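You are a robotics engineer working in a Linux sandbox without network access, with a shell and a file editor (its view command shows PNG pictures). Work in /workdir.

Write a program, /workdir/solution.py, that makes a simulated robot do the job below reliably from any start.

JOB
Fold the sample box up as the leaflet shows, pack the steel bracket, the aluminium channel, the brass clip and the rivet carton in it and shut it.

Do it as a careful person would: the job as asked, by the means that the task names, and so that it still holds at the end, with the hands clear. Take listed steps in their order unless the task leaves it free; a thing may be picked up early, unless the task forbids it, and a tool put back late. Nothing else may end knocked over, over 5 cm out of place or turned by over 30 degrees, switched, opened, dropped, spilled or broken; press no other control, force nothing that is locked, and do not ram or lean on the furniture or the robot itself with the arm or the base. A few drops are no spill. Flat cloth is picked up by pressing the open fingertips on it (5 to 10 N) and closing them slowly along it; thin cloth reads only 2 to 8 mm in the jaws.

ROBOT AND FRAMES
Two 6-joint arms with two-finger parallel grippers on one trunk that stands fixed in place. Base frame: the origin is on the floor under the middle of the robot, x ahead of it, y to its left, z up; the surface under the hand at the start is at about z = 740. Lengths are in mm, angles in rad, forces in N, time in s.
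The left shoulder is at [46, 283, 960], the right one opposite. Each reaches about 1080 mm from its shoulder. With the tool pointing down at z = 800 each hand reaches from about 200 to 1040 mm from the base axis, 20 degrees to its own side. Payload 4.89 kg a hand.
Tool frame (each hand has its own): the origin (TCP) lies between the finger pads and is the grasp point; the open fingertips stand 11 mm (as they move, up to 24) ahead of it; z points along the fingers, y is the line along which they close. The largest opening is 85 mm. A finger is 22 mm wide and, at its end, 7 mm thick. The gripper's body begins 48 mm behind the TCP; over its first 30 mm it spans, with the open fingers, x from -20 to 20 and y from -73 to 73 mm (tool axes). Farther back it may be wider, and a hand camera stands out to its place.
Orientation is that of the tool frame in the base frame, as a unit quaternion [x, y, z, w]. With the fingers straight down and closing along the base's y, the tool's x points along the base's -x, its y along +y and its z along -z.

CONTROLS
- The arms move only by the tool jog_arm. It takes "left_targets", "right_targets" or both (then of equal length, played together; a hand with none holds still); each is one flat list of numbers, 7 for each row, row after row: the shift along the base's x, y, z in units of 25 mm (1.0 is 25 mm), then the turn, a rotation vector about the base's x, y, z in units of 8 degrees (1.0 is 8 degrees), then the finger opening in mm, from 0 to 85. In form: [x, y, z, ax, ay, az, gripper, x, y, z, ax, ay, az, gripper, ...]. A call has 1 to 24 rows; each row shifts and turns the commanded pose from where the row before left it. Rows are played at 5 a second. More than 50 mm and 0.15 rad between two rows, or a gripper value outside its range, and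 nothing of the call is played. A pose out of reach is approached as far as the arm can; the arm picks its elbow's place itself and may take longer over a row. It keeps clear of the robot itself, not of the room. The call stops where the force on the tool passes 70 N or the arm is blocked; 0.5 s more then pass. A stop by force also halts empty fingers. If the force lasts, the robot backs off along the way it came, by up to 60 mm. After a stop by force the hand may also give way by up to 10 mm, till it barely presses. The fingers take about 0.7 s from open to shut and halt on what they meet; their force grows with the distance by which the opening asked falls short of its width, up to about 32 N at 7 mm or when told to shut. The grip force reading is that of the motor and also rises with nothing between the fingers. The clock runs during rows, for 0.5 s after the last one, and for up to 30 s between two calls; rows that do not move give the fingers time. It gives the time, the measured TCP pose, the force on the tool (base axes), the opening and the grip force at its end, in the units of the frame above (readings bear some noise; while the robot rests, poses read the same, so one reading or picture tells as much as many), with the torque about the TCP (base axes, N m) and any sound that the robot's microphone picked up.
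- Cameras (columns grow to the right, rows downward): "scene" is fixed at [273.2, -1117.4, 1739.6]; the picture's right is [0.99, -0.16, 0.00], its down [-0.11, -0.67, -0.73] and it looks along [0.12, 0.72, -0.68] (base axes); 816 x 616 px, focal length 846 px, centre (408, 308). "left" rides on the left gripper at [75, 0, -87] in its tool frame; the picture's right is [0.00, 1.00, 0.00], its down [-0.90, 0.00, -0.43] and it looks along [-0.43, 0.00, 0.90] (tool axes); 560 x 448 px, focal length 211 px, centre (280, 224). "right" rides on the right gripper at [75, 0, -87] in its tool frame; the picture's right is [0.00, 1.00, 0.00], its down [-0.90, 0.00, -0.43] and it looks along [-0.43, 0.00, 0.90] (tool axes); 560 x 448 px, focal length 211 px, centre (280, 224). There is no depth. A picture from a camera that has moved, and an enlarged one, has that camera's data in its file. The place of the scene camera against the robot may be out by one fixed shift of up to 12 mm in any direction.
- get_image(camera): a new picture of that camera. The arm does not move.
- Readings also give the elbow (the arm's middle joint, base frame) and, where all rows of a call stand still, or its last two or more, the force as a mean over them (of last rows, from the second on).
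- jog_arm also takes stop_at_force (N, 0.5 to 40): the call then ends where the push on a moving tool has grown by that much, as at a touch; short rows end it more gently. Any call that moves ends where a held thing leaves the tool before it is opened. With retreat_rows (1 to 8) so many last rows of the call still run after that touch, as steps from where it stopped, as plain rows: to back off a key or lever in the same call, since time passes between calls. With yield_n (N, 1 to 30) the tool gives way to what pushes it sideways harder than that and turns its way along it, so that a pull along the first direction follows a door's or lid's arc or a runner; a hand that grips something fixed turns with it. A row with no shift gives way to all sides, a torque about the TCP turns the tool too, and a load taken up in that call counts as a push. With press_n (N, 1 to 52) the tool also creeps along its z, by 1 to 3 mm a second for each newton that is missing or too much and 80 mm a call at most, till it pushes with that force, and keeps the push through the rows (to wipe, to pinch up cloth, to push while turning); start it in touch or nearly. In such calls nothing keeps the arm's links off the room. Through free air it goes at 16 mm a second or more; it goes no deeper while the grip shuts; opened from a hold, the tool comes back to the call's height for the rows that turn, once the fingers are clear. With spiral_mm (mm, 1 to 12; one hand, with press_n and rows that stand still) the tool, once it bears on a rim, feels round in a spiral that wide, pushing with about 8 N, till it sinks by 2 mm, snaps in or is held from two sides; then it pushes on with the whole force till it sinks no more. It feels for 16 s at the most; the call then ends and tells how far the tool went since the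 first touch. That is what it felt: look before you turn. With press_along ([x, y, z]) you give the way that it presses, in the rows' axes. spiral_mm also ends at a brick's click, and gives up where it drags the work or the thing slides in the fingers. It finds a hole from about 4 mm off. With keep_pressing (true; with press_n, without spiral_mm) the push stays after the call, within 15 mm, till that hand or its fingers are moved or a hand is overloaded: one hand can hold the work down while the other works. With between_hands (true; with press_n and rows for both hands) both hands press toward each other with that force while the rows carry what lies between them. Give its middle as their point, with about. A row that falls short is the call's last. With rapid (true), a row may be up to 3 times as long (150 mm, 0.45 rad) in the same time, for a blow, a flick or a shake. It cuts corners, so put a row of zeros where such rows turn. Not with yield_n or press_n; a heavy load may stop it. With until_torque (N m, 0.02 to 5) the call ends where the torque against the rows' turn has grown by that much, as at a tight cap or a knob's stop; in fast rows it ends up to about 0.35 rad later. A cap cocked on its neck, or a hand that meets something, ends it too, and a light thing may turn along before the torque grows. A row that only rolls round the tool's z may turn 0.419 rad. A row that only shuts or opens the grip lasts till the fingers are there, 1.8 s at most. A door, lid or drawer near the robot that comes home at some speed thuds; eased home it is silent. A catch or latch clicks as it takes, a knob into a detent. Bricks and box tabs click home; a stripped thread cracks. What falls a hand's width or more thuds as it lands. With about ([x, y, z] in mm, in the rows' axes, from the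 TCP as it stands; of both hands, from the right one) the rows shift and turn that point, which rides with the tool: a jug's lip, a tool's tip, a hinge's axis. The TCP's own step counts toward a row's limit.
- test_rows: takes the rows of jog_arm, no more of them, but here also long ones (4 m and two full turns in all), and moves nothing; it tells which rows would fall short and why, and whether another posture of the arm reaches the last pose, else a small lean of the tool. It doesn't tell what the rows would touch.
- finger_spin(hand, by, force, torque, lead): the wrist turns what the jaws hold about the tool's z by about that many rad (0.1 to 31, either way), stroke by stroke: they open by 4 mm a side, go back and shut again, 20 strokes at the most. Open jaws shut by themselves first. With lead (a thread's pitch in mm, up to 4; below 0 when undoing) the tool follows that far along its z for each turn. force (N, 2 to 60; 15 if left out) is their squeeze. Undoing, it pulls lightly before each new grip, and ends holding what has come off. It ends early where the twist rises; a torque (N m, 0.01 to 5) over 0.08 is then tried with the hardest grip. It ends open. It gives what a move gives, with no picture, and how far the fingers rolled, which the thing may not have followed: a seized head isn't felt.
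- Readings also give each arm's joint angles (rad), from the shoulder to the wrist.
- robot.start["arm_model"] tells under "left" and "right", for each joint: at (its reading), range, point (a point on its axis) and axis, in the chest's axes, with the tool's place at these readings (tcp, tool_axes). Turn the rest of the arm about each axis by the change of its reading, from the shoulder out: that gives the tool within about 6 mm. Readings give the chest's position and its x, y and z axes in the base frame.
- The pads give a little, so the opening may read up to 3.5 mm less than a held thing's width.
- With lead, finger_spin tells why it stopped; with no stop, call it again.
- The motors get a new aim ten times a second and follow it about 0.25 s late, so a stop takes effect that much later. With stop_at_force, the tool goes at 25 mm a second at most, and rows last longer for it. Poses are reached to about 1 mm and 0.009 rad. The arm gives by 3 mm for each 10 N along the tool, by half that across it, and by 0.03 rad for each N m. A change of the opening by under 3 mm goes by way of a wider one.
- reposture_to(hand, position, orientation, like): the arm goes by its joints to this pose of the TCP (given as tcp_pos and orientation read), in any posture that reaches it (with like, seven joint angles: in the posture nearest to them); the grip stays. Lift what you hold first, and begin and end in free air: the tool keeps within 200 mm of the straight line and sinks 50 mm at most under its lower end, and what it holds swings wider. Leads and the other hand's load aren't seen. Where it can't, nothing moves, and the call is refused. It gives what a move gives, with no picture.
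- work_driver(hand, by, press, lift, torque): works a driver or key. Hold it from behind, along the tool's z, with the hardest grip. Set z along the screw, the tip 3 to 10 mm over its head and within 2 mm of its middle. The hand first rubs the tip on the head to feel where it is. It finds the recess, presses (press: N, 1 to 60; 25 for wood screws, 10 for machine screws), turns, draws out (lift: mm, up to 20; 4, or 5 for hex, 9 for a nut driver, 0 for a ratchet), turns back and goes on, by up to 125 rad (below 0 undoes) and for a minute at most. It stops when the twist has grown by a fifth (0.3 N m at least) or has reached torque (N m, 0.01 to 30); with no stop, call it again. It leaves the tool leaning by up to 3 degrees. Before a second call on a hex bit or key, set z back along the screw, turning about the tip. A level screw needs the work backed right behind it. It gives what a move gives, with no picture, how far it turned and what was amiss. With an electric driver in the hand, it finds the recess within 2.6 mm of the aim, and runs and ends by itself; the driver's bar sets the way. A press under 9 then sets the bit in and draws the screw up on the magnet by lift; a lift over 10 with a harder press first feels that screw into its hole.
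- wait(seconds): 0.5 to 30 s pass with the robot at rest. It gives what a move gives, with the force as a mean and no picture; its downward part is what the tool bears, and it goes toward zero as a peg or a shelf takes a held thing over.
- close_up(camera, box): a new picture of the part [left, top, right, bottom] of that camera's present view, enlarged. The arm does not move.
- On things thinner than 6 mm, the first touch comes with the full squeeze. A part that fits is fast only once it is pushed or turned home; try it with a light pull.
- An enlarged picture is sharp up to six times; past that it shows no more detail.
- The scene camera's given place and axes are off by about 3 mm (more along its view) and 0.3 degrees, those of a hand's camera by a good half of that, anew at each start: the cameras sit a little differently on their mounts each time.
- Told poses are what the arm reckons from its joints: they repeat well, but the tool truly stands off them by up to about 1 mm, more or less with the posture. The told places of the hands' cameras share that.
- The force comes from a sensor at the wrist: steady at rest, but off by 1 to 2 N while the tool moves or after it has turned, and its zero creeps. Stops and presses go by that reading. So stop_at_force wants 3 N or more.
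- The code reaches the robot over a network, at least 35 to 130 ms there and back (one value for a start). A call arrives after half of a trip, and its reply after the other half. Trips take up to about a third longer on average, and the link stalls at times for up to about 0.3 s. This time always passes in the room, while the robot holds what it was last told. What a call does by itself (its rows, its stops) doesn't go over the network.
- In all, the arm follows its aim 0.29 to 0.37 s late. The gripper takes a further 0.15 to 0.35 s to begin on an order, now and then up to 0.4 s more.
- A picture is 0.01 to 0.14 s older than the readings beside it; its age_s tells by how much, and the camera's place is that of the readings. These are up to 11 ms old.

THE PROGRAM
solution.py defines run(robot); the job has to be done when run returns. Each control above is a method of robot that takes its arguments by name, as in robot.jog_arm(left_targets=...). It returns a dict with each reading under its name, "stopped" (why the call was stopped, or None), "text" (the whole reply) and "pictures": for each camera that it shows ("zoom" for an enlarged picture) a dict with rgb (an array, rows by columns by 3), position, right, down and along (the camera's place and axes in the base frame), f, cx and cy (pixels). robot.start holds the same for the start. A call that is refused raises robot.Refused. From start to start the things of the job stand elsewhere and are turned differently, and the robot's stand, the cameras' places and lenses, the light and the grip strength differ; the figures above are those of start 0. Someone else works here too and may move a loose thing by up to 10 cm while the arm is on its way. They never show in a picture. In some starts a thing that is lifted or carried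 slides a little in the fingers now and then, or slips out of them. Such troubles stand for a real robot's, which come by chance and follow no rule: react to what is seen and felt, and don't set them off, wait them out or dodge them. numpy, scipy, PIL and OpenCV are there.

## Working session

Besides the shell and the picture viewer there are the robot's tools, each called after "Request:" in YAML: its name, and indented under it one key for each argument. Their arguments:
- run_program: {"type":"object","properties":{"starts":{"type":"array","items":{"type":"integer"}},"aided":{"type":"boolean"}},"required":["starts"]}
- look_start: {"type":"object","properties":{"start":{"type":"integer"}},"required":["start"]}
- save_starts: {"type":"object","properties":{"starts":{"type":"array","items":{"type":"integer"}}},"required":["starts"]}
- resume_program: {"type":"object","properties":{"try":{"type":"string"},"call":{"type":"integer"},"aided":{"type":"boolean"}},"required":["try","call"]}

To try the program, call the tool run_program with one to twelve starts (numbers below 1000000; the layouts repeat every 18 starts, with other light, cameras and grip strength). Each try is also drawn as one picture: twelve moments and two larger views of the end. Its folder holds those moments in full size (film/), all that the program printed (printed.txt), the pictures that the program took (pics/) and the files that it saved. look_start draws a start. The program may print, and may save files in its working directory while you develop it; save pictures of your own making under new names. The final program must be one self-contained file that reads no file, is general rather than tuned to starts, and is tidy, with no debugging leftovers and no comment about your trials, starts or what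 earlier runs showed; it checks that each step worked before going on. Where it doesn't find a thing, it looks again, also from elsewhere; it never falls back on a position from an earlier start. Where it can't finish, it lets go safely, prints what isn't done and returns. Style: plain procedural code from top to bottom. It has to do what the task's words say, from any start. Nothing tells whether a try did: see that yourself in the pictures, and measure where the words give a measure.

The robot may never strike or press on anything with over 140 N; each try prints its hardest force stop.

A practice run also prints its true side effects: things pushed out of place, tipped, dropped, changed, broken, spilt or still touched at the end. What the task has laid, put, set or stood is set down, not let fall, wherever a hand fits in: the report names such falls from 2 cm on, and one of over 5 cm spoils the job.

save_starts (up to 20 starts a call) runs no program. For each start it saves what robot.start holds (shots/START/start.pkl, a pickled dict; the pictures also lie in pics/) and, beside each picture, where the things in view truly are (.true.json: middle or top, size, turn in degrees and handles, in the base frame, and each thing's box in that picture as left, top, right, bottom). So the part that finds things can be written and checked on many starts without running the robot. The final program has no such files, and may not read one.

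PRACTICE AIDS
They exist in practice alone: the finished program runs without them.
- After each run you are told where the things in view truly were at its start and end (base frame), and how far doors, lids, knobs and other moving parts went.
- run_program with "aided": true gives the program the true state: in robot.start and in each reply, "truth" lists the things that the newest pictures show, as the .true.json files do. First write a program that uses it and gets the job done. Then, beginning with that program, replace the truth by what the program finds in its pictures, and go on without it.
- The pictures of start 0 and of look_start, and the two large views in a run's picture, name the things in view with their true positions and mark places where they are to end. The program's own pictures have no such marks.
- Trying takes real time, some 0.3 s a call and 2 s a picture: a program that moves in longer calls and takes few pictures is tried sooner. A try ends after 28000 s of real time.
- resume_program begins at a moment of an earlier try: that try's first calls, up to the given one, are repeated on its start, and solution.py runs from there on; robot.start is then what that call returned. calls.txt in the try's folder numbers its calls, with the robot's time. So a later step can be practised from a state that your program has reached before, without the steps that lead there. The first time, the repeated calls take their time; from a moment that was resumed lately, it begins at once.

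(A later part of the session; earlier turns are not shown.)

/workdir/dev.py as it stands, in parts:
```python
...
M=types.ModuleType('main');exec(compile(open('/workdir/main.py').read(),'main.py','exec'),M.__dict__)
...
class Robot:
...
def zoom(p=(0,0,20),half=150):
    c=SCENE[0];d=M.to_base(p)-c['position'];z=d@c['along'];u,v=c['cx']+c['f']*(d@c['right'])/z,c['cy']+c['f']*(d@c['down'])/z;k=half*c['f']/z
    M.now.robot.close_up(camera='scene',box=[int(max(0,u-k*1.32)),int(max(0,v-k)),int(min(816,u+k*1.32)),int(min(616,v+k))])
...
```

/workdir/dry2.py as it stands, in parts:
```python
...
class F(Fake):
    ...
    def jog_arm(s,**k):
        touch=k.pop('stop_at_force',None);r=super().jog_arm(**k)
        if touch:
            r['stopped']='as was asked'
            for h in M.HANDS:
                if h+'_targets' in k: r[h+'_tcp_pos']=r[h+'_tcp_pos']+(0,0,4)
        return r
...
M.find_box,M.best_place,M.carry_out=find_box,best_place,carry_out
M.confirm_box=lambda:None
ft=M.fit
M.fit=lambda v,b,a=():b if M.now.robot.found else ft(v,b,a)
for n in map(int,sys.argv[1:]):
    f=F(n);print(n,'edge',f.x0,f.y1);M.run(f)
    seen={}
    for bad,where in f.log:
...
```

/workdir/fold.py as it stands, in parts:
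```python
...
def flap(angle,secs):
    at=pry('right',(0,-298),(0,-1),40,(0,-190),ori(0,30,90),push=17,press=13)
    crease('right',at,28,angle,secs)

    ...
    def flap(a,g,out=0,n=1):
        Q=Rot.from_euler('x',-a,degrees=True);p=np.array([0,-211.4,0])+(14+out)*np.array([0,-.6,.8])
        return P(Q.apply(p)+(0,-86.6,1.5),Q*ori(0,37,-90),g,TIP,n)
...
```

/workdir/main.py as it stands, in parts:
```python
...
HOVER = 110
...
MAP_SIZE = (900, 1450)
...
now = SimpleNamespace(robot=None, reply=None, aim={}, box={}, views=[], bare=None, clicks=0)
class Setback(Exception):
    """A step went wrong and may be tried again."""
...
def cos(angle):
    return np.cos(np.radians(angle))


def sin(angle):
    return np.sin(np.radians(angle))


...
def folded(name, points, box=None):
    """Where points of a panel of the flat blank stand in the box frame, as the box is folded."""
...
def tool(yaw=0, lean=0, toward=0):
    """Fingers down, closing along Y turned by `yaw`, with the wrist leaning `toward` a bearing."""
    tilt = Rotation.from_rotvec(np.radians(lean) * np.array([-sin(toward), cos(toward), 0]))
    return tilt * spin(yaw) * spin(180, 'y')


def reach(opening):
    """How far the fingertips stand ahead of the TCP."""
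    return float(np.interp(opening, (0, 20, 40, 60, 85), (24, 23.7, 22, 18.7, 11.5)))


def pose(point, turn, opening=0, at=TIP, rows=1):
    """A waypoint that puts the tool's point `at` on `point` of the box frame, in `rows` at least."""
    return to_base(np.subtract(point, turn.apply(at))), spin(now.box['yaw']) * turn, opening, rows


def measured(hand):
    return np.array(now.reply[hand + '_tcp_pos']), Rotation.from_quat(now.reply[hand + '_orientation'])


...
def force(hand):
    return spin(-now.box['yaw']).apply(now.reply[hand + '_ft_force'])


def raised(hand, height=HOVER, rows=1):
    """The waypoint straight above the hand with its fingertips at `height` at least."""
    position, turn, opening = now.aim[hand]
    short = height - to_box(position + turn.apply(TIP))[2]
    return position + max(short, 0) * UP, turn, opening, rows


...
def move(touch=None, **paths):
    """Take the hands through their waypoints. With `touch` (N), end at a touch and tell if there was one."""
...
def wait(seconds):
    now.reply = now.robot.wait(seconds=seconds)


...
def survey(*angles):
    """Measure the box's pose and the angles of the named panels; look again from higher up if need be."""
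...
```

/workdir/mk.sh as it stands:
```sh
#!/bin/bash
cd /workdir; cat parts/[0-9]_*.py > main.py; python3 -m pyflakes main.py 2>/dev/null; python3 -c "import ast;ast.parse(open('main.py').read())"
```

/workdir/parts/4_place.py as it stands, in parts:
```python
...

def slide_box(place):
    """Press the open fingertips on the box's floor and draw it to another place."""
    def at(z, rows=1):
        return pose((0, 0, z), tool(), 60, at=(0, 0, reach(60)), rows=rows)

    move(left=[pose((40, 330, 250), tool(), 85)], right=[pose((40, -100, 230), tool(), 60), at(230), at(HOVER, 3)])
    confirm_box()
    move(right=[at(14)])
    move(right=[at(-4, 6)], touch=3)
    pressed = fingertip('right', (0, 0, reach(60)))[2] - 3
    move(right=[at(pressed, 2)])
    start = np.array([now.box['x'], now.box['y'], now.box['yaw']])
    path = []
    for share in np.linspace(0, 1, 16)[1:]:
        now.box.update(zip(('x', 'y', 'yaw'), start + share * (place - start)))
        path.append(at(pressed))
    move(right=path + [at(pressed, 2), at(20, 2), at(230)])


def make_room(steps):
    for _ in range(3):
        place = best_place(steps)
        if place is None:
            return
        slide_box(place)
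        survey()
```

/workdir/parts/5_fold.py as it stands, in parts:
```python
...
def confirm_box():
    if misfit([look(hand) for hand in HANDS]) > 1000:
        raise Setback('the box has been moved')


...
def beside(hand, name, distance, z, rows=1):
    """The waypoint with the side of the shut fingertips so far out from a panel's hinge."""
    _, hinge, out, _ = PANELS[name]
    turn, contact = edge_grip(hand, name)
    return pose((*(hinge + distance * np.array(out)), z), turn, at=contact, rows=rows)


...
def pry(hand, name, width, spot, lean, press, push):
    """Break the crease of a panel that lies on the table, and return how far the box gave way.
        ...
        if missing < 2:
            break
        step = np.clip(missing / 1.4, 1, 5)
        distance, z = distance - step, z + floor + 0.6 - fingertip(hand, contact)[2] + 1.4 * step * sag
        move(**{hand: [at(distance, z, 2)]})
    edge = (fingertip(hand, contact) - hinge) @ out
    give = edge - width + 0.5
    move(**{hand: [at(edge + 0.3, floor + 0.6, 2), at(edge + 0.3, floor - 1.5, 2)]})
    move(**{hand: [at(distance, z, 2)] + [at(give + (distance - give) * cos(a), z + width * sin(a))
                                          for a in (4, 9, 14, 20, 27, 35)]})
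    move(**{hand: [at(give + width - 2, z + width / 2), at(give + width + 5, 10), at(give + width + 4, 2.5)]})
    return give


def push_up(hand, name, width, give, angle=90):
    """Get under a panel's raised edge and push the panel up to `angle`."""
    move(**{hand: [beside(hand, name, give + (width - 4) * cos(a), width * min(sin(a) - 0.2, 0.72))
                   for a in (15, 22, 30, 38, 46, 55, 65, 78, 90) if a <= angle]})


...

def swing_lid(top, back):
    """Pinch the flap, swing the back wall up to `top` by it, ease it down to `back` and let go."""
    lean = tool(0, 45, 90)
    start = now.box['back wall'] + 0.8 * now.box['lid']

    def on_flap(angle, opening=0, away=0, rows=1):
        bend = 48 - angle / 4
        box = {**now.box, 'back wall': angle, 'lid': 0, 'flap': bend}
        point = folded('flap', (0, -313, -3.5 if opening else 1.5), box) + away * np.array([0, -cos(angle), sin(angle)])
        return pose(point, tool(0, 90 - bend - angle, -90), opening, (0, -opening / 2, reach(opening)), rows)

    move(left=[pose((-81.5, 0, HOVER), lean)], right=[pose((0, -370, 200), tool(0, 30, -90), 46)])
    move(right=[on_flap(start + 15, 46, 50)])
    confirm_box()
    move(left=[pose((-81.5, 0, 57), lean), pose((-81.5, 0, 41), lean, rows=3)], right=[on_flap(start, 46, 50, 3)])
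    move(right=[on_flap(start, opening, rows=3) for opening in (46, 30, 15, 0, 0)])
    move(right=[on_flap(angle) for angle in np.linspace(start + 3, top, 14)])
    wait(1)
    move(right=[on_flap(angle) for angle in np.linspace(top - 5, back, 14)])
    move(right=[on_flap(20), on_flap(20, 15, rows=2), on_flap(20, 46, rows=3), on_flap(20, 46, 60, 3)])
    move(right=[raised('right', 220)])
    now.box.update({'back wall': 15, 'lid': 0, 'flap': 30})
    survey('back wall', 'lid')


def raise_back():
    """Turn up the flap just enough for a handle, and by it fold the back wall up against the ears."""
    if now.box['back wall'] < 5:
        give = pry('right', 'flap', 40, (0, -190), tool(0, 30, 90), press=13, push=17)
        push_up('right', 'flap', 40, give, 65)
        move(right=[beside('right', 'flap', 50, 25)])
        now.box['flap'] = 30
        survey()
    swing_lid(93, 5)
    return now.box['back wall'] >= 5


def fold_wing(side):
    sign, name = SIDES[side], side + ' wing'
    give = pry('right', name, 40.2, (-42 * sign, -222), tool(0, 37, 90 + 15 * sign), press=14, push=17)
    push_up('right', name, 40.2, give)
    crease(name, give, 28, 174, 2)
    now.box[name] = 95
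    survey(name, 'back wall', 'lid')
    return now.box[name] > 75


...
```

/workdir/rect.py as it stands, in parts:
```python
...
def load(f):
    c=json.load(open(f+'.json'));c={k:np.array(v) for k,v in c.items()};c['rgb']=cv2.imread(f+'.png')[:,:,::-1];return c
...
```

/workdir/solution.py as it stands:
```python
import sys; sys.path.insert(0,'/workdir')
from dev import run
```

```bash
cd /workdir; cat > step.sh <<'E'
#!/bin/bash
# step.sh run "title" nlines
awk -v t="$2" '/^STEP/{on=index($0,t)>0} on' runs/$1/log.txt | grep -v -E " pic |stand_back" | sed -E 's/<[a-z_:<0-9]+//; s/ g0\.[0-9]//g; s/ t[0-9]+//' | head -${3:-40}
E
chmod +x step.sh; grep SURVEY runs/034_start17/log.txt | head -6; ./step.sh 034_start17 "front wall" 16; echo; ./step.sh 034_start3 "front wall" 75
```

```text
SURVEY 4 box(483,-190,0.8) err(0.6,-0.3,-0.2) tilt0 
SURVEY 7 box(483,-190,0.8) err(0.6,-0.3,-0.2) tilt0 
SURVEY 17 box(471,-184,3.0) err(0.5,-0.3,0.0) tilt0 
SURVEY 36 box(470,-184,2.9) err(0.8,-0.3,-0.2) tilt0 
SURVEY 56 box(474,-184,3.2) err(1.5,-0.3,0.2) tilt0 far side:94/90
SURVEY 67 box(474,-184,3.2) err(1.5,-0.3,0.2) tilt0 
STEP 78 fold and lock the front wall
79 pin:453 l(-0.6,206.1,115.7) e(-0.7,2.2,1.2) F(2.2,2.5,2.0) r(0.4,-39.7,114.0) e(0.4,0.2,-0.6) F(-2.7,-0.5,0.1)
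   T  near side=89;
82 pin:456 r(-0.2,-39.6,5.0) e(-0.1,0.3,-0.1) F(-4.7,0.1,3.2)
83 pin:457 l(-1.0,205.7,7.9) e(-1.0,1.8,0.9) F(2.2,3.0,2.3)
84 pry:473 l(-0.6,205.5,-0.7) e(-0.6,1.6,3.3) F(0.1,-0.1,1.3)
85 pry:476 l(-0.1,201.7,1.1) e(-0.2,0.6,0.8) F(0.8,0.2,-0.3) r(-0.0,-39.6,4.2) e(-0.1,0.2,8.0) F(-8.0,1.8,25.7)
86 pry:483 l(-0.0,196.9,0.3) e(-0.1,4.5,-0.3) F(1.5,13.7,1.7)
87 pry:493 l(-0.1,197.4,-0.6) e(-0.3,0.1,1.6) F(0.4,0.7,3.3)
88 pry:494 l(0.4,174.8,58.8) e(0.3,0.0,0.1) F(0.3,-0.4,-0.5)
89 pry:496 l(-0.2,201.7,2.9) e(-0.2,0.2,0.4) F(0.6,-0.2,0.8)
90 push_up:502 l(-0.5,95.9,72.9) e(-0.5,-0.2,-0.1) F(0.3,-0.0,-0.7)
91 fold_front:567 l(0.3,62.5,54.6) e(0.2,0.1,0.6) F(0.8,-0.0,0.1)
92 fold_front:568 l(0.3,65.9,56.3) e(0.2,-0.0,0.3) F(-2.1,-2.3,-2.2) r(-0.5,-39.3,20.3) e(-0.4,0.6,0.2) F(-3.5,-0.5,-0.7)
93 fold_front:569 r(0.1,0.2,4.0) e(0.0,-0.1,9.8) F(-9.2,0.6,32.0)
94 fold_front:570 l(0.3,70.6,6.8) e(0.2,-0.3,0.5) F(-2.0,-2.2,-1.9) g36.0

STEP 188 fold and lock the front wall
189 slide_box:401 l(39.5,330.6,250.7) e(-0.5,0.8,0.7) F(-1.0,0.3,-0.7) g85.3 r(-0.0,1.3,103.4) e(0.1,1.3,-1.3) F(0.0,-0.3,0.2) g60.3
   T  near side=90;
192 slide_box:403 r(0.0,1.0,7.8) e(0.1,1.0,-0.9) F(0.0,0.2,0.3) g60.3
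193 slide_box:404 r(0.2,1.4,-1.6) e(0.2,1.3,7.7) F(0.1,0.8,0.9) g60.3
194 slide_box:406 r(-0.1,0.4,-2.3) e(-0.1,0.4,2.3) F(-0.8,1.6,6.9) g61.1
195 slide_box:412 r(-1.0,-0.4,224.0) e(-1.1,-0.4,-0.7) F(-1.0,0.6,-0.9) g60.1
SURVEY 198 box(495,-193,-20.2) err(1.8,-1.7,0.8) tilt0 
199 slide_box:401 l(39.6,330.8,250.3) e(-0.5,0.8,0.3) F(-1.1,-0.2,0.0) g85.3 r(-0.5,-0.2,105.2) e(-0.6,-0.1,0.5) F(-0.4,-0.0,-0.1) g60.1
202 slide_box:403 r(-0.9,-0.2,8.0) e(-0.9,-0.1,-0.7) F(0.0,0.0,-0.3) g60.1
203 slide_box:404 r(-0.5,-0.2,-1.7) e(-0.6,-0.2,7.6) F(-0.2,0.2,0.3) g60.1
204 slide_box:406 r(-0.5,0.1,-2.1) e(-0.6,0.1,2.6) F(-1.3,-0.4,7.2) g60.8
205 slide_box:412 r(-0.3,-0.1,224.7) e(-0.3,-0.0,0.0) F(-0.6,0.4,-1.0) g60.1
SURVEY 208 box(494,-193,-19.9) err(1.0,-1.7,1.1) tilt0 
209 slide_box:401 l(40.5,329.7,250.1) e(0.5,-0.4,0.1) F(-1.0,0.2,0.1) g85.3 r(-0.9,0.6,105.3) e(-0.9,0.6,0.6) F(0.0,0.0,0.2) g60.1
212 slide_box:403 r(-0.5,-0.1,8.4) e(-0.4,-0.1,-0.3) F(-0.1,-0.1,0.3) g60.1
213 slide_box:404 r(0.0,0.4,-1.6) e(0.1,0.4,7.7) F(0.5,0.5,0.8) g60.1
214 slide_box:406 r(0.1,0.2,-2.0) e(0.1,0.1,2.6) F(-0.6,0.6,6.8) g60.8
215 slide_box:412 r(-0.6,-0.4,224.8) e(-0.6,-0.4,0.1) F(-0.3,0.3,-0.1) g60.1
SURVEY 218 box(494,-193,-20.1) err(1.2,-1.7,0.9) tilt0 
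219 pin:453 l(0.5,204.7,114.1) e(0.4,0.8,-0.4) F(3.2,-0.0,0.7) r(0.3,-40.5,114.4) e(0.4,-0.5,-0.2) F(-0.1,0.3,-1.0)
222 pin:456 r(-0.4,-40.1,5.4) e(-0.3,-0.1,0.3) F(-1.2,0.6,3.0)
223 pin:457 l(-0.2,204.7,7.3) e(-0.2,0.8,0.3) F(2.8,0.5,1.8)
224 pry:473 l(-0.1,205.1,-0.2) e(-0.1,1.1,3.8) F(-0.1,-0.3,0.4)
225 pry:476 l(-0.0,200.6,0.7) e(-0.1,-0.3,-0.1) F(-0.1,0.3,-0.3) r(-0.2,-39.9,4.3) e(-0.2,-0.1,8.1) F(-3.9,1.0,23.6)
226 pry:483 l(0.1,197.2,0.9) e(0.1,4.8,0.2) F(0.6,16.7,0.6)
227 pry:493 l(0.1,197.7,-0.1) e(0.1,0.1,1.6) F(0.8,3.6,3.0)
228 pry:494 l(0.0,173.5,59.1) e(-0.0,-1.3,0.2) F(0.1,0.4,-0.8)
229 pry:496 l(-0.8,201.1,2.6) e(-0.8,-0.6,0.1) F(0.1,-0.2,0.2)
230 push_up:502 l(-1.0,95.7,72.7) e(-0.9,-0.6,-0.3) F(0.1,-0.3,-0.2)
231 fold_front:567 l(-1.0,61.8,53.9) e(-1.0,-0.8,-0.1) F(0.1,0.0,0.3)
232 fold_front:568 l(0.2,66.1,56.0) e(0.2,0.2,0.0) F(-3.1,-0.4,-3.1) r(-0.0,-39.8,19.4) e(0.0,0.2,-0.6) F(0.3,0.2,-1.0)
233 fold_front:569 r(0.2,-0.2,4.3) e(0.2,-0.5,10.1) F(-5.5,-0.5,29.0)
234 fold_front:570 l(-1.3,70.4,6.6) e(-1.3,-0.5,0.3) F(-3.1,-0.6,-2.5) g35.9
235 fold_front:571 l(-0.6,81.9,26.5) e(-0.7,-1.0,0.5) F(-3.3,-0.5,-2.5) g2.1
236 fold_front:573 l(-0.7,82.6,3.1) e(-0.7,-0.3,0.7) F(-3.7,0.0,-0.3) g6.5
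237 fold_front:574 l(-0.8,80.7,62.2) e(-0.9,-0.3,0.2) F(-3.5,-0.4,-2.8)
238 fold_front:575 l(-0.9,80.1,36.6) e(-1.0,-0.9,-0.4) F(-3.8,-0.2,-2.5)
239 fold_front:576 l(-0.0,80.5,109.5) e(-0.1,-0.4,-0.5) F(-3.5,-0.6,-2.5)
SURVEY 242 box(495,-193,-20.1) err(2.2,-1.2,-0.1) tilt0 
SAY Could not fold and lock the front wall yet.
243 slide_box:401 l(39.4,328.9,249.2) e(-0.7,-1.0,-0.8) F(-3.2,-0.4,-2.6) g85.3 r(0.1,-0.1,104.8) e(0.0,-0.1,0.1) F(-0.2,-0.1,-0.5) g60.1
246 slide_box:403 r(-0.5,-0.0,8.4) e(-0.5,-0.1,-0.3) F(-0.6,-0.1,0.1) g60.1
247 slide_box:404 r(-0.1,0.5,-1.8) e(-0.2,0.4,7.5) F(0.4,0.6,0.7) g60.1
248 slide_box:406 r(0.1,0.2,-2.1) e(0.0,0.2,2.7) F(-0.1,1.2,7.3) g60.8
249 slide_box:412 r(-0.7,-1.0,224.4) e(-0.7,-0.9,-0.3) F(-0.3,0.5,-0.5) g60.1
SURVEY 252 box(467,-197,-13.6) err(2.9,-0.7,0.3) tilt0 
253 slide_box:401 l(39.2,330.1,249.8) e(-0.9,0.1,-0.2) F(-3.0,0.2,-1.9) g85.3 r(-1.2,-0.5,104.9) e(-1.1,-0.5,0.2) F(0.1,-0.2,0.4) g60.1
256 slide_box:403 r(-0.1,-0.6,8.0) e(0.0,-0.6,-0.7) F(-0.7,0.1,0.0) g60.1
257 slide_box:404 r(0.0,-0.7,-1.8) e(0.1,-0.7,7.5) F(0.4,0.8,0.6) g60.1
258 slide_box:406 r(0.2,-0.4,-2.2) e(0.2,-0.4,2.6) F(1.4,-0.7,6.9) g60.8
259 slide_box:412 r(-0.7,-0.3,223.8) e(-0.7,-0.3,-0.9) F(-0.2,0.5,-0.2) g60.3
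SURVEY 265 box(450,-232,-7.6) err(1.4,-0.7,0.3) tilt0 
266 slide_box:401 l(39.8,330.1,249.5) e(-0.3,0.2,-0.5) F(-2.3,-0.0,-2.1) g85.3 r(0.1,-0.3,105.0) e(0.1,-0.2,0.3) F(0.0,0.6,0.1) g60.3
269 slide_box:403 r(-0.6,-0.6,8.5) e(-0.5,-0.5,-0.2) F(-0.5,0.3,0.2) g60.3
270 slide_box:404 r(-0.3,-0.4,-1.9) e(-0.3,-0.4,7.4) F(-0.6,0.3,0.9) g60.3
271 slide_box:406 r(0.1,-0.1,-0.4) e(0.0,-0.1,4.5) F(-2.4,-1.3,13.2) g52.8
272 slide_box:412 r(35.1,5.0,-1.7) e(35.0,4.9,-226.4) F(0.2,0.5,0.6) g60.1
   ! stopped in row 8 (right hand): the held thing left the tool; the commanded pose is now the measured one
273 slide_box:412 l(205.5,305.7,249.5) e(-0.0,-0.1,0.0) F(-2.3,1.4,-2.3) g85.3 r(-0.2,-0.2,223.8) e(-0.2,-0.2,-0.9) F(0.1,0.5,-0.6) g60.1
SURVEY 276 box(406,-244,1.2) err(2.0,-0.7,0.2) tilt0 
277 pin:453 l(-0.2,204.3,115.1) e(-0.2,0.3,0.6) F(0.4,-0.5,0.1) r(0.2,-39.8,114.1) e(0.2,0.2,-0.4) F(-0.6,0.4,-0.8)
280 pin:456 r(0.1,-39.5,5.4) e(0.1,0.5,0.4) F(-0.6,0.7,1.5)
281 pin:457 l(0.2,204.1,7.1) e(0.2,0.1,0.1) F(1.0,-0.2,0.4)
282 pry:473 l(0.3,203.9,-0.2) e(0.3,-0.1,3.8) F(-0.4,-0.4,0.6)
283 pry:476 l(-0.2,201.2,0.6) e(-0.2,0.2,-0.2) F(-0.3,0.2,0.4) r(0.2,-39.7,4.1) e(0.1,0.1,7.9) F(-3.8,3.8,28.5)
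284 pry:483 l(-0.2,196.8,0.9) e(-0.2,4.5,-0.2) F(0.8,12.6,2.4)
285 pry:493 l(-0.2,196.8,-0.2) e(-0.3,-0.3,1.5) F(0.2,-0.2,2.7)
286 pry:494 l(-0.8,174.6,58.7) e(-0.8,0.0,-0.6) F(-0.0,-0.1,-0.1)
287 pry:496 l(-0.9,202.0,3.0) e(-0.9,0.7,0.5) F(-0.8,-0.5,0.2)
288 push_up:502 l(0.5,96.9,72.5) e(0.5,1.0,-0.5) F(-0.2,-0.1,0.0)
289 fold_front:567 l(0.0,63.1,53.7) e(0.0,0.9,-0.3) F(-0.6,0.6,0.1)
290 fold_front:568 l(0.7,66.2,56.4) e(0.7,0.3,0.4) F(-3.5,0.8,-2.2) r(0.0,-39.8,19.4) e(-0.0,0.2,-0.6) F(-0.2,0.5,-1.2)
291 fold_front:569 r(0.6,-0.4,4.0) e(0.5,-0.6,9.8) F(-4.1,0.9,34.1)
292 fold_front:570 l(0.6,71.1,5.8) e(0.6,0.2,-0.5) F(-3.5,0.7,-2.3) g35.9
```

```bash
cd /workdir && grep -l "front()" runs/*/solution.py; d=$(dirname $(grep -l "front()" runs/*/solution.py | tail -1)); grep -A12 "^near" $d/printed.txt | tail -13| cut -c1-150; ./step.sh 034_start17 "near side" 16; grep -l "drag\|def shift" runs/0[01]*/solution.py
```

```text
runs/020_start17/solution.py
runs/021_start17/solution.py
near t82/51 l p(0.4,202.8,29.7) e(0.4,-0.2,-0.3) a0.1 F(1.8,2.4,1.7) g0.0 r p(0.6,-53.4,33.1) e(0.6,0.3,-0.6) a0.1 F(-2.9,-0.4,-0.6) g0.0
   ! stopped in row 8 (left hand): touch
hold t86/57 l p(0.3,201.2,23.2) e(0.3,1.2,1.4) a0.2 F(0.5,2.5,4.1) g0.0 r p(-0.3,-54.3,23.6) e(-0.3,-0.5,7.9) a0.3 F(-9.2,-2.1,25.0) g0.0
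pre t87/60 l p(0.1,198.5,23.1) e(0.1,4.5,1.3) a0.5 F(-1.3,13.5,5.8) g0.0
shift 1.7326361024805124 r 95.6673638975195
35 t89/64 l p(0.0,179.1,77.1) e(0.0,2.1,0.2) a0.3 F(0.7,6.1,0.7) g0.0
65 t90/67 l p(-0.4,141.0,111.5) e(-0.4,1.1,0.5) a0.2 F(1.4,1.9,0.2) g0.0
   T  box(1.0,-0.0,1.0) yaw-179.0 tilt0; inner wall=10; wall top=15; right side=88; front wall=52; left side=87; right back ear=-38; left back ear=-38
90 t91/71 l p(-0.0,101.0,113.9) e(-0.0,1.2,0.4) a0.2 F(-0.2,1.8,0.1) g0.0
   T  box(1.0,-0.0,1.0) yaw-179.0 tilt0; inner wall=7; wall top=12; front wall=80; right side=88; left side=87; right front ear=94; left front ear=93;
135 t93/75 l p(-0.1,73.7,102.9) e(-0.1,1.2,1.5) a0.2 F(-0.1,3.4,2.6) g0.0
   T  box(1.0,-0.0,1.0) yaw-179.0 tilt0; inner wall=13; wall top=28; front wall=91; right front ear=94; left front ear=93; right side=88; left side=87
175 t94/79 l p(0.1,64.2,80.2) e(0.1,-0.4,2.2) a0.4 F(0.9,-1.1,4.1) g0.0
STEP 36 fold up the near side
37 pin:453 l(49.7,-0.1,114.1) e(-0.3,-0.0,-0.4) F(-0.2,-0.3,1.4) r(-146.8,0.4,114.0) e(-0.8,0.5,-0.5) F(0.6,0.7,-0.2)
40 pin:456 l(49.9,-0.3,6.3) e(-0.1,-0.2,1.2) F(0.8,-0.8,3.5)
41 pin:457 r(-146.8,0.3,6.2) e(-0.7,0.4,-0.8) F(0.8,-0.0,0.4)
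42 pry:473 r(-146.6,0.2,0.0) e(-0.6,0.3,4.0) F(0.3,0.3,0.2)
43 pry:476 l(49.7,-0.0,4.5) e(-0.4,0.3,12.3) F(-9.7,4.8,31.0) r(-143.5,-0.5,1.0) e(-0.4,-0.5,-0.0) F(0.4,-0.4,-0.7)
44 pry:483 r(-138.7,-0.4,1.1) e(-4.4,-0.3,-0.2) F(-9.4,0.6,2.3)
45 pry:490 r(-136.5,-0.6,1.1) e(-5.8,-0.5,-0.3) F(-15.6,-0.3,3.4)
46 pry:493 r(-136.9,-0.6,-0.3) e(-0.1,-0.7,1.2) F(-0.3,-0.5,3.0)
47 pry:494 r(-127.1,-0.5,28.9) e(-4.1,-0.6,-0.3) F(-11.5,0.5,1.8)
48 pry:496 r(-141.1,-0.2,2.9) e(-0.1,-0.3,0.4) F(0.4,0.1,0.4)
49 push_up:502 r(-89.9,-0.3,34.9) e(-1.4,-0.4,-0.0) F(-4.1,0.4,1.4)
50 crease:511 r(-59.3,-0.1,20.2) e(-5.0,-0.2,7.9) F(-17.6,-1.5,25.8)
51 crease:512 l(54.9,-0.3,4.2) e(4.5,0.0,12.1) F(5.3,-0.2,26.7) r(-56.4,-0.3,14.9) e(-2.3,-0.4,2.6) F(-6.6,-1.0,9.5)
52 crease:513 r(-104.9,-0.1,33.5) e(-0.4,-0.2,-0.3) F(0.3,0.1,0.1)
53 crease:514 r(-104.9,-0.2,79.8) e(-0.5,-0.4,-0.2) F(-0.1,-0.2,-0.4)
```

```bash
cd /workdir && cat >> dev.py <<'E'
def raw(robot,folder,call,grip,press={}):
    snap=[s for s in json.load(open(f'/workdir/runs/{folder}/snap.json')) if s['n']<=call][-1]
    SCENE[0]={k:np.array(v) for k,v in json.load(open(f'/workdir/runs/{folder}/pics/000_scene.json')).items()}
    n=M.now;n.robot=Robot(robot);n.reply=robot.start;n.box=snap['box'];n.clicks=snap['clicks'];n.bare=np.zeros(M.MAP_SIZE[::-1],bool)
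    n.aim={h:(M.measured(h)[0]-press.get(h,0)*M.UP,M.measured(h)[1],g) for h,g in zip(M.HANDS,grip)}
E
grep -E "^ *(85|86|87|88)\b" runs/034_start17/calls.txt | cut -c1-200; head -3 runs/034_start17/calls.txt | cut -c1-200
cat > solution.py <<'E'
import sys; sys.path.insert(0,'/workdir')
from dev import *
def run(robot):
    raw(robot,'034_start17',87,(0,0),{'right':8})
    at=lambda d,z,n=1:M.beside('left','front wall',d,z,n)
    M.move(left=[at(95.4,0.6,2)]);M.zoom((0,170,10),70)
    for a in (1,2,4,9):
        M.move(left=[at(95.4*M.cos(a),0.6+101.4*M.sin(a))]);M.zoom((0,170,10),70)
    print(open('log.txt').read())
E
```

```text
85 149.1 s jog_arm
86 150.6 s jog_arm
87 152.0 s jog_arm
88 154.3 s jog_arm
1 1.1 s jog_arm
2 4.4 s jog_arm
3 4.4 s get_image
```

Request:
resume_program:
  try: "034_start17"
  call: 87
  aided: true

```text
start 17: the program ran to its end; ended at 157 s after 10 calls; force stops 0; side effects: sample box is still touched; sample box inner is still touched; picture: runs/035_start17/film.png
truly, at the start (base frame, mm): sample box middle [482.0, -190.0, 741.0], turned -179.0 degrees; steel bracket middle [505.0, 73.0, 749.0], turned -89.0 degrees; sample box inside top [482.0, -192.0, 743.0], turned -179.0 degrees; aluminium channel middle [327.0, 33.0, 749.0], turned 9.0 degrees; brass clip middle [500.0, 164.0, 749.0], turned -98.0 degrees; rivet carton middle [412.0, 135.0, 749.0], turned 113.0 degrees; sample box left lid wing middle [581.0, -408.0, 741.0], turned to 0.0 degrees (shut 90.0, open 0.0); sample box left back ear middle [589.0, -299.0, 741.0], turned to 0.0 degrees (shut 90.0, open 0.0); sample box lid middle [485.0, -406.0, 741.0], turned to 0.0 degrees (shut 90.0, open 0.0); sample box back wall middle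 [483.0, -301.0, 741.0], turned to -0.0 degrees (shut 90.0, open 0.0); sample box lid flap middle [486.0, -507.0, 741.0], turned to 0.0 degrees (shut 90.0, open 0.0); sample box left side middle [588.0, -189.0, 741.0], turned to 0.0 degrees (shut 90.0, open 0.0); sample box right lid wing middle [389.0, -411.0, 741.0], turned to 0.0 degrees (shut 90.0, open 0.0); sample box right back ear middle [378.0, -302.0, 741.0], turned to 0.0 degrees (shut 90.0, open 0.0); box leaflet middle [837.0, -92.0, 873.0], turned -89.0 degrees; sample box inner wall middle [480.0, -25.0, 741.0], turned to 0.0 degrees (shut 90.0, open 0.0)
truly, at the end (base frame, mm): sample box middle [473.0, -187.0, 741.0], turned -177.0 degrees; steel bracket middle [505.0, 73.0, 749.0], turned -89.0 degrees; sample box inside top [473.0, -189.0, 743.0], turned -177.0 degrees; aluminium channel middle [327.0, 33.0, 749.0], turned 9.0 degrees; brass clip middle [500.0, 164.0, 749.0], turned -98.0 degrees; rivet carton middle [412.0, 135.0, 749.0], turned 113.0 degrees; sample box inner wall middle [464.0, -23.0, 752.0], turned to 5.1 degrees (shut 90.0, open 0.0); sample box back wall middle [480.0, -298.0, 741.0], turned to 0.2 degrees (shut 90.0, open 0.0); sample box wall top middle [465.0, -49.0, 745.0], turned to 5.6 degrees (shut 90.0, open 0.0); sample box front wall middle [467.0, -77.0, 743.0], turned to 3.9 degrees (shut 90.0, open 0.0); sample box left side middle [556.0, -182.0, 766.0], turned to 87.2 degrees (shut 90.0, open 0.0); sample box right side middle [391.0, -192.0, 766.0], turned to 88.8 degrees (shut 90.0, open 0.0); sample box left back ear middle [578.0, -286.0, 765.0], turned to -35.6 degrees (shut 90.0, open 0.0); sample box right back ear middle [380.0, -297.0, 765.0],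 turned to -39.8 degrees (shut 90.0, open 0.0); sample box left front ear middle [522.0, -103.0, 767.0], turned to 93.2 degrees (shut 90.0, open 0.0); sample box right front ear middle [416.0, -109.0, 766.0], turned to 92.8 degrees (shut 90.0, open 0.0)
truly, parts that move: sample box left lid wing turns from 90 (shut) to 0 (open) degrees: 0 at the start, 0 to 0 on the way, 0 at the end; sample box left back ear turns from 90 (shut) to 0 (open) degrees: 0 at the start, -66.9 to 0.1 on the way, -35.6 at the end; sample box lid turns from 90 (shut) to 0 (open) degrees: 0 at the start, -0.2 to 0 on the way, -0.1 at the end; sample box back wall turns from 90 (shut) to 0 (open) degrees: -0 at the start, -0 to 0.2 on the way, 0.2 at the end; sample box lid flap turns from 90 (shut) to 0 (open) degrees: 0 at the start, 0 to 0 on the way, 0 at the end; sample box left side turns from 90 (shut) to 0 (open) degrees: 0 at the start, 0 to 157.2 on the way, 87.2 at the end; sample box right lid wing turns from 90 (shut) to 0 (open) degrees: 0 at the start, 0 to 0 on the way, 0 at the end; sample box right back ear turns from 90 (shut) to 0 (open) degrees: 0 at the start, -71.8 to 0.1 on the way, -39.8 at the end
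1 t153  l(0.3,197.0,-0.6) e(0.4,4.6,-1.2) F(-0.2,14.4,2.5) g0.0
2 pic scene 
   T  far side=87; near side=89; far back ear=-36; near back ear=-40; far front ear=93; near front ear=93;
3 t154  l(-0.3,196.4,0.4) e(-0.1,4.1,-2.0) F(1.2,12.7,-1.1) g0.0
4 pic scene 
5 t155  l(-0.1,196.2,2.7) e(0.1,3.9,-1.4) F(-0.2,11.8,-0.9) g0.0
6 pic scene 
   T  front wall=2;
7 t156  l(0.0,195.8,6.0) e(0.1,3.7,-1.7) F(1.6,10.7,-0.1) g0.0
8 pic scene 
   T  wall top=1;
9 t157  l(0.2,194.3,15.4) e(0.3,3.2,-1.1) F(1.5,9.3,0.5) g0.0
10 pic scene 
   T  inner wall=5; wall top=6; front wall=4;
```

```bash
cd /workdir && python3 - <<'E'
s=open('parts/5_fold.py').read()
a=s.index("    move(**{hand: [at(distance, z, 2)] + [at(give");b=s.index("    move(**{hand: [at(give + width - 2")
s=s[:a]+'''    move(**{hand: [at(distance, z - 1, 3)]})
    move(**{hand: [at(give + (distance - give) * cos(a), z + width * sin(a))
                   for a in (0.5, 1.5, 3, 5, 8, 12, 16, 21, 27, 35)]})
'''+s[b:]
open('parts/5_fold.py','w').write(s)
E
./mk.sh
cat > solution.py <<'E'
import sys; sys.path.insert(0,'/workdir')
from dev import *
def run(robot):
    raw(robot,'034_start17',79,(0,0))
    M.survey()
    for g,depth,dyaw in ((60,3,-12),(60,5,12),(30,4,-12),(0,4,12)):
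        at=lambda z,n=1:M.pose((0,0,z),M.tool(),g,(0,0,M.reach(g)),n)
        M.move(left=[M.pose((40,330,250),M.tool(),85)],right=[at(230),at(14)])
        M.move(right=[at(3.5-depth,5)])
        for k in range(2):
            path=[]
            for i in range(5):
                M.now.box['yaw']+=dyaw/10;M.now.box['y']+=dyaw/6;path.append(at(3.5-depth))
            M.move(right=path)
        print('want',M.now.box['x'],M.now.box['y'],M.now.box['yaw'])
        M.move(right=[at(20,3),at(230)]);M.survey()
    print(''.join(l for l in open('log.txt') if 'pic' not in l and 'stand_back' not in l and ' l(' not in l))
E
```

```text
(no output)
```

Request:
resume_program:
  try: "034_start17"
  call: 79

```text
start 17: the program ran to its end; ended at 202 s after 36 calls; force stops 0; side effects: none; picture: runs/036_start17/film.png
truly, at the start (base frame, mm): sample box middle [482.0, -190.0, 741.0], turned -179.0 degrees; steel bracket middle [505.0, 73.0, 749.0], turned -89.0 degrees; sample box inside top [482.0, -192.0, 743.0], turned -179.0 degrees; aluminium channel middle [327.0, 33.0, 749.0], turned 9.0 degrees; brass clip middle [500.0, 164.0, 749.0], turned -98.0 degrees; rivet carton middle [412.0, 135.0, 749.0], turned 113.0 degrees; sample box left lid wing middle [581.0, -408.0, 741.0], turned to 0.0 degrees (shut 90.0, open 0.0); sample box left back ear middle [589.0, -299.0, 741.0], turned to 0.0 degrees (shut 90.0, open 0.0); sample box lid middle [485.0, -406.0, 741.0], turned to 0.0 degrees (shut 90.0, open 0.0); sample box back wall middle [483.0, -301.0, 741.0], turned to -0.0 degrees (shut 90.0, open 0.0); sample box lid flap middle [486.0, -507.0, 741.0], turned to 0.0 degrees (shut 90.0, open 0.0); sample box left side middle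 [588.0, -189.0, 741.0], turned to 0.0 degrees (shut 90.0, open 0.0); sample box right lid wing middle [389.0, -411.0, 741.0], turned to 0.0 degrees (shut 90.0, open 0.0); sample box right back ear middle [378.0, -302.0, 741.0], turned to 0.0 degrees (shut 90.0, open 0.0); box leaflet middle [837.0, -92.0, 873.0], turned -89.0 degrees; sample box inner wall middle [480.0, -25.0, 741.0], turned to 0.0 degrees (shut 90.0, open 0.0)
truly, at the end (base frame, mm): sample box middle [479.0, -180.0, 741.0], turned -176.0 degrees; steel bracket middle [505.0, 73.0, 749.0], turned -89.0 degrees; sample box inside top [479.0, -182.0, 743.0], turned -176.0 degrees; aluminium channel middle [327.0, 33.0, 749.0], turned 9.0 degrees; brass clip middle [500.0, 164.0, 749.0], turned -98.0 degrees; rivet carton middle [412.0, 135.0, 749.0], turned 113.0 degrees; sample box left front ear middle [527.0, -95.0, 767.0], turned to 92.8 degrees (shut 90.0, open 0.0); sample box right front ear middle [421.0, -102.0, 766.0], turned to 92.5 degrees (shut 90.0, open 0.0); sample box left back ear middle [584.0, -279.0, 765.0], turned to -35.6 degrees (shut 90.0, open 0.0); sample box left lid wing middle [589.0, -393.0, 742.0], turned to 0.0 degrees (shut 90.0, open 0.0); sample box wall top middle [470.0, -42.0, 742.0], turned to -0.0 degrees (shut 90.0, open 0.0); sample box front wall middle [472.0, -70.0, 742.0], turned to 0.0 degrees (shut 90.0, open 0.0); sample box inner wall middle [468.0, -15.0, 742.0], turned to -0.0 degrees (shut 90.0, open 0.0); sample box lid middle [493.0, -396.0, 741.0], turned to -0.0 degrees (shut 90.0, open 0.0); sample box left side middle [562.0, -175.0, 766.0], turned to 87.2 degrees (shut 90.0, open 0.0); sample box back wall middle [486.0, -291.0, 741.0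], turned to 0.0 degrees (shut 90.0, open 0.0)
truly, parts that move: sample box left lid wing turns from 90 (shut) to 0 (open) degrees: 0 at the start, 0 to 0 on the way, 0 at the end; sample box left back ear turns from 90 (shut) to 0 (open) degrees: 0 at the start, -66.9 to 0.1 on the way, -35.6 at the end; sample box lid turns from 90 (shut) to 0 (open) degrees: 0 at the start, -0.2 to 0 on the way, -0 at the end; sample box back wall turns from 90 (shut) to 0 (open) degrees: -0 at the start, -0 to 0.2 on the way, 0 at the end; sample box lid flap turns from 90 (shut) to 0 (open) degrees: 0 at the start, 0 to 0 on the way, 0 at the end; sample box left side turns from 90 (shut) to 0 (open) degrees: 0 at the start, 0 to 157.2 on the way, 87.2 at the end; sample box right lid wing turns from 90 (shut) to 0 (open) degrees: 0 at the start, 0 to 0.1 on the way, 0.1 at the end; sample box right back ear turns from 90 (shut) to 0 (open) degrees: 0 at the start, -71.8 to 0.1 on the way, -39.8 at the end
want 472.9067578643677 -204.79301394069086 -8.85
want 473.9067578643677 -173.29301394069086 13.499999999999998
want 477.40675786436776 -201.79301394069086 -7.800000000000002
want 477.80675786436774 -170.29301394069086 14.999999999999995
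SURVEY 3 box(473,-185,3.2) floor:0 front wall:0 wall top:0 inner wall:0 back wall:0 lid:0 flap:0 far side:90 far front ear:95 far back ear:-36 far wing:0 near side:90 near front ear:95 near back ear:-41 near wing:0
5 t151  r(-0.8,-0.1,-2.6) e(-0.9,-0.1,2.2) F(-1.4,-0.1,7.0) g60.4
6 t153  r(-0.7,0.5,-2.5) e(-0.7,0.4,2.3) F(-0.1,2.1,5.4) g60.4
7 t155  r(-0.9,0.8,-2.4) e(-0.9,0.7,2.4) F(-1.6,1.9,5.7) g60.4
8 t157  r(-1.2,-0.7,224.2) e(-1.3,-0.6,-0.5) F(0.3,0.2,-1.3) g60.0
SURVEY 11 box(474,-193,1.5) 
13 t165  r(-0.4,-0.9,-2.9) e(-0.5,-0.9,3.9) F(-2.7,-0.7,13.3) g61.2
14 t167  r(0.3,-2.0,-2.9) e(0.3,-1.8,3.9) F(-1.3,-3.8,10.8) g61.2
15 t168  r(-0.5,-1.5,-2.9) e(-0.6,-1.3,3.9) F(-1.8,-2.4,11.8) g61.6
16 t170  r(-1.5,0.2,1.2) e(-1.6,0.2,-223.5) F(1.0,-0.4,0.4) g60.0
   ! stopped in row 3 (right hand): the held thing left the tool; the commanded pose is now the measured one
SURVEY 20 box(477,-182,4.2) 
22 t179  r(0.4,0.6,2.3) e(0.3,0.7,3.9) F(-2.3,-0.5,10.8) g30.0
23 t181  r(0.3,2.4,2.2) e(0.2,2.4,3.9) F(-1.5,3.9,10.0) g30.4
24 t183  r(0.3,2.3,2.4) e(0.2,2.3,4.0) F(-0.8,2.4,8.6) g30.0
25 t185  r(-0.3,0.2,229.2) e(-0.4,0.3,0.4) F(0.0,-0.1,-1.3) g29.6
SURVEY 28 box(478,-190,3.0) 
30 t193  r(0.4,0.6,2.6) e(0.3,0.7,3.1) F(-1.1,-0.5,9.1) g0.0
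31 t195  r(0.7,-0.7,2.8) e(0.6,-0.5,3.3) F(0.5,-4.0,8.1) g0.0
32 t197  r(0.5,0.0,2.7) e(0.6,0.2,3.2) F(-0.4,-3.6,9.3) g0.0
33 t199  r(-0.3,0.2,229.7) e(-0.1,0.2,-0.3) F(0.7,-0.2,0.3) g0.0
SURVEY 36 box(480,-180,3.7)
```

```bash
cd /workdir && python3 - <<'E'
s=open('parts/4_place.py').read()
a=s.index('def slide_box');b=s.index('def make_room')
s=s[:a]+'''def slide_box(place):
    """Draw the box over the table to another place by its flap."""
    angle = grip_flap()
    start = np.array([now.box['x'], now.box['y'], now.box['yaw']])
    path = []
    for share in np.linspace(0, 1, 16):
        now.box.update(zip(('x', 'y', 'yaw'), start + share * (place - start)))
        path.append(on_flap(angle + 1))
    move(right=path)
    release_flap(angle)


'''+s[b:]
open('parts/4_place.py','w').write(s)
s=open('parts/5_fold.py').read()
a=s.index('def swing_lid');b=s.index('def fold_wing')
s=s[:a]+'''def on_flap(angle, opening=0, away=0, rows=1):
    """The waypoint with the lower finger under the flap, while the back wall and lid stand at `angle`."""
    bend = 46 - angle / 4
    box = {**now.box, 'back wall': angle, 'lid': 0, 'flap': bend}
    point = folded('flap', (0, -314, -2.5 if opening else 0), box) + away * np.array([0, -cos(angle), sin(angle)])
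    return pose(point, tool(0, 90 - bend - angle, -90), opening, (0, -opening / 2, reach(opening)), rows)


def lid_slope():
    end = folded('lid', (0, -298, 1.5))
    return np.degrees(np.arctan2(max(end[2] - 1.5, 0), -86.6 - end[1]))


def grip_flap():
    """Pinch the flap, after turning it up just enough for a handle if it lies flat; return the lid's slope."""
    if now.box['flap'] < 10:
        give = pry('right', 'flap', 40, (0, -190), tool(0, 32, 90), press=13, push=17)
        push_up('right', 'flap', 40, give, 65)
        move(right=[beside('right', 'flap', 50, 25)])
        now.box['flap'] = 25
        survey()
    angle = lid_slope()
    move(right=[pose((0, -370, 220), tool(0, 25, -90), 46), on_flap(angle + 15, 46, 50)])
    confirm_box()
    move(right=[on_flap(angle, 46, 50, 4)])
    move(right=[on_flap(angle, opening, rows=3) for opening in (46, 30, 15, 0, 0)])
    if now.reply['right_opening'] < 0.6:
        now.box['flap'] = 0
        raise Setback('the fingers missed the flap')
    return angle


def release_flap(angle):
    move(right=[on_flap(angle), on_flap(angle, 15, rows=3), on_flap(angle, 46, rows=3), on_flap(angle, 46, 60, 3)])
    move(right=[raised('right', 220)])


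def raise_back():
    """Swing the back wall up against the ears, then ease it back so that the lid's wings can be creased."""
    lean = tool(0, 45, 90)
    start = grip_flap()
    move(left=[pose((-81.5, 0, HOVER), lean), pose((-81.5, 0, 57), lean), pose((-81.5, 0, 41), lean, rows=3)])
    move(right=[on_flap(angle) for angle in np.linspace(start + 3, 93, 14)])
    wait(1)
    zoom((0, -80, 80), 230)
    move(right=[on_flap(angle) for angle in np.linspace(88, 5, 14)])
    release_flap(18)
    now.box.update({'back wall': 15, 'lid': 0})
    survey('back wall', 'lid')
    return lid_slope() > 5


'''+s[b:]
open('parts/5_fold.py','w').write(s)
s=open('dry2.py').read()
s=s.replace("M.confirm_box=lambda:None","M.confirm_box=lambda:None\nM.zoom=lambda *a:None\ndef force(h):\n    L=sys._getframe(1).f_locals\n    return L['out']*20 if 'idle' in L else np.zeros(3)\nM.force=force")
s=s.replace("        if touch:\n","        r['right_opening']=max(r['right_opening'],2)\n        if touch:\n")
open('dry2.py','w').write(s)
E
./mk.sh; python3 dry2.py 1 7 | grep -v move
cat > solution.py <<'E'
import sys; sys.path.insert(0,'/workdir')
from dev import run,M
M.ATTEMPTS=1
E
```

```text
1 edge 169 223
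The box is folded, packed and shut.
    {'arms': (1, 'stand_back:303<survey:319<grip_flap:596'), 'leaf': (7, 'pry:469<fold_side:513')}
7 edge 286 176
The box is folded, packed and shut.
    {'arms': (3, 'fold_front:564')}
```

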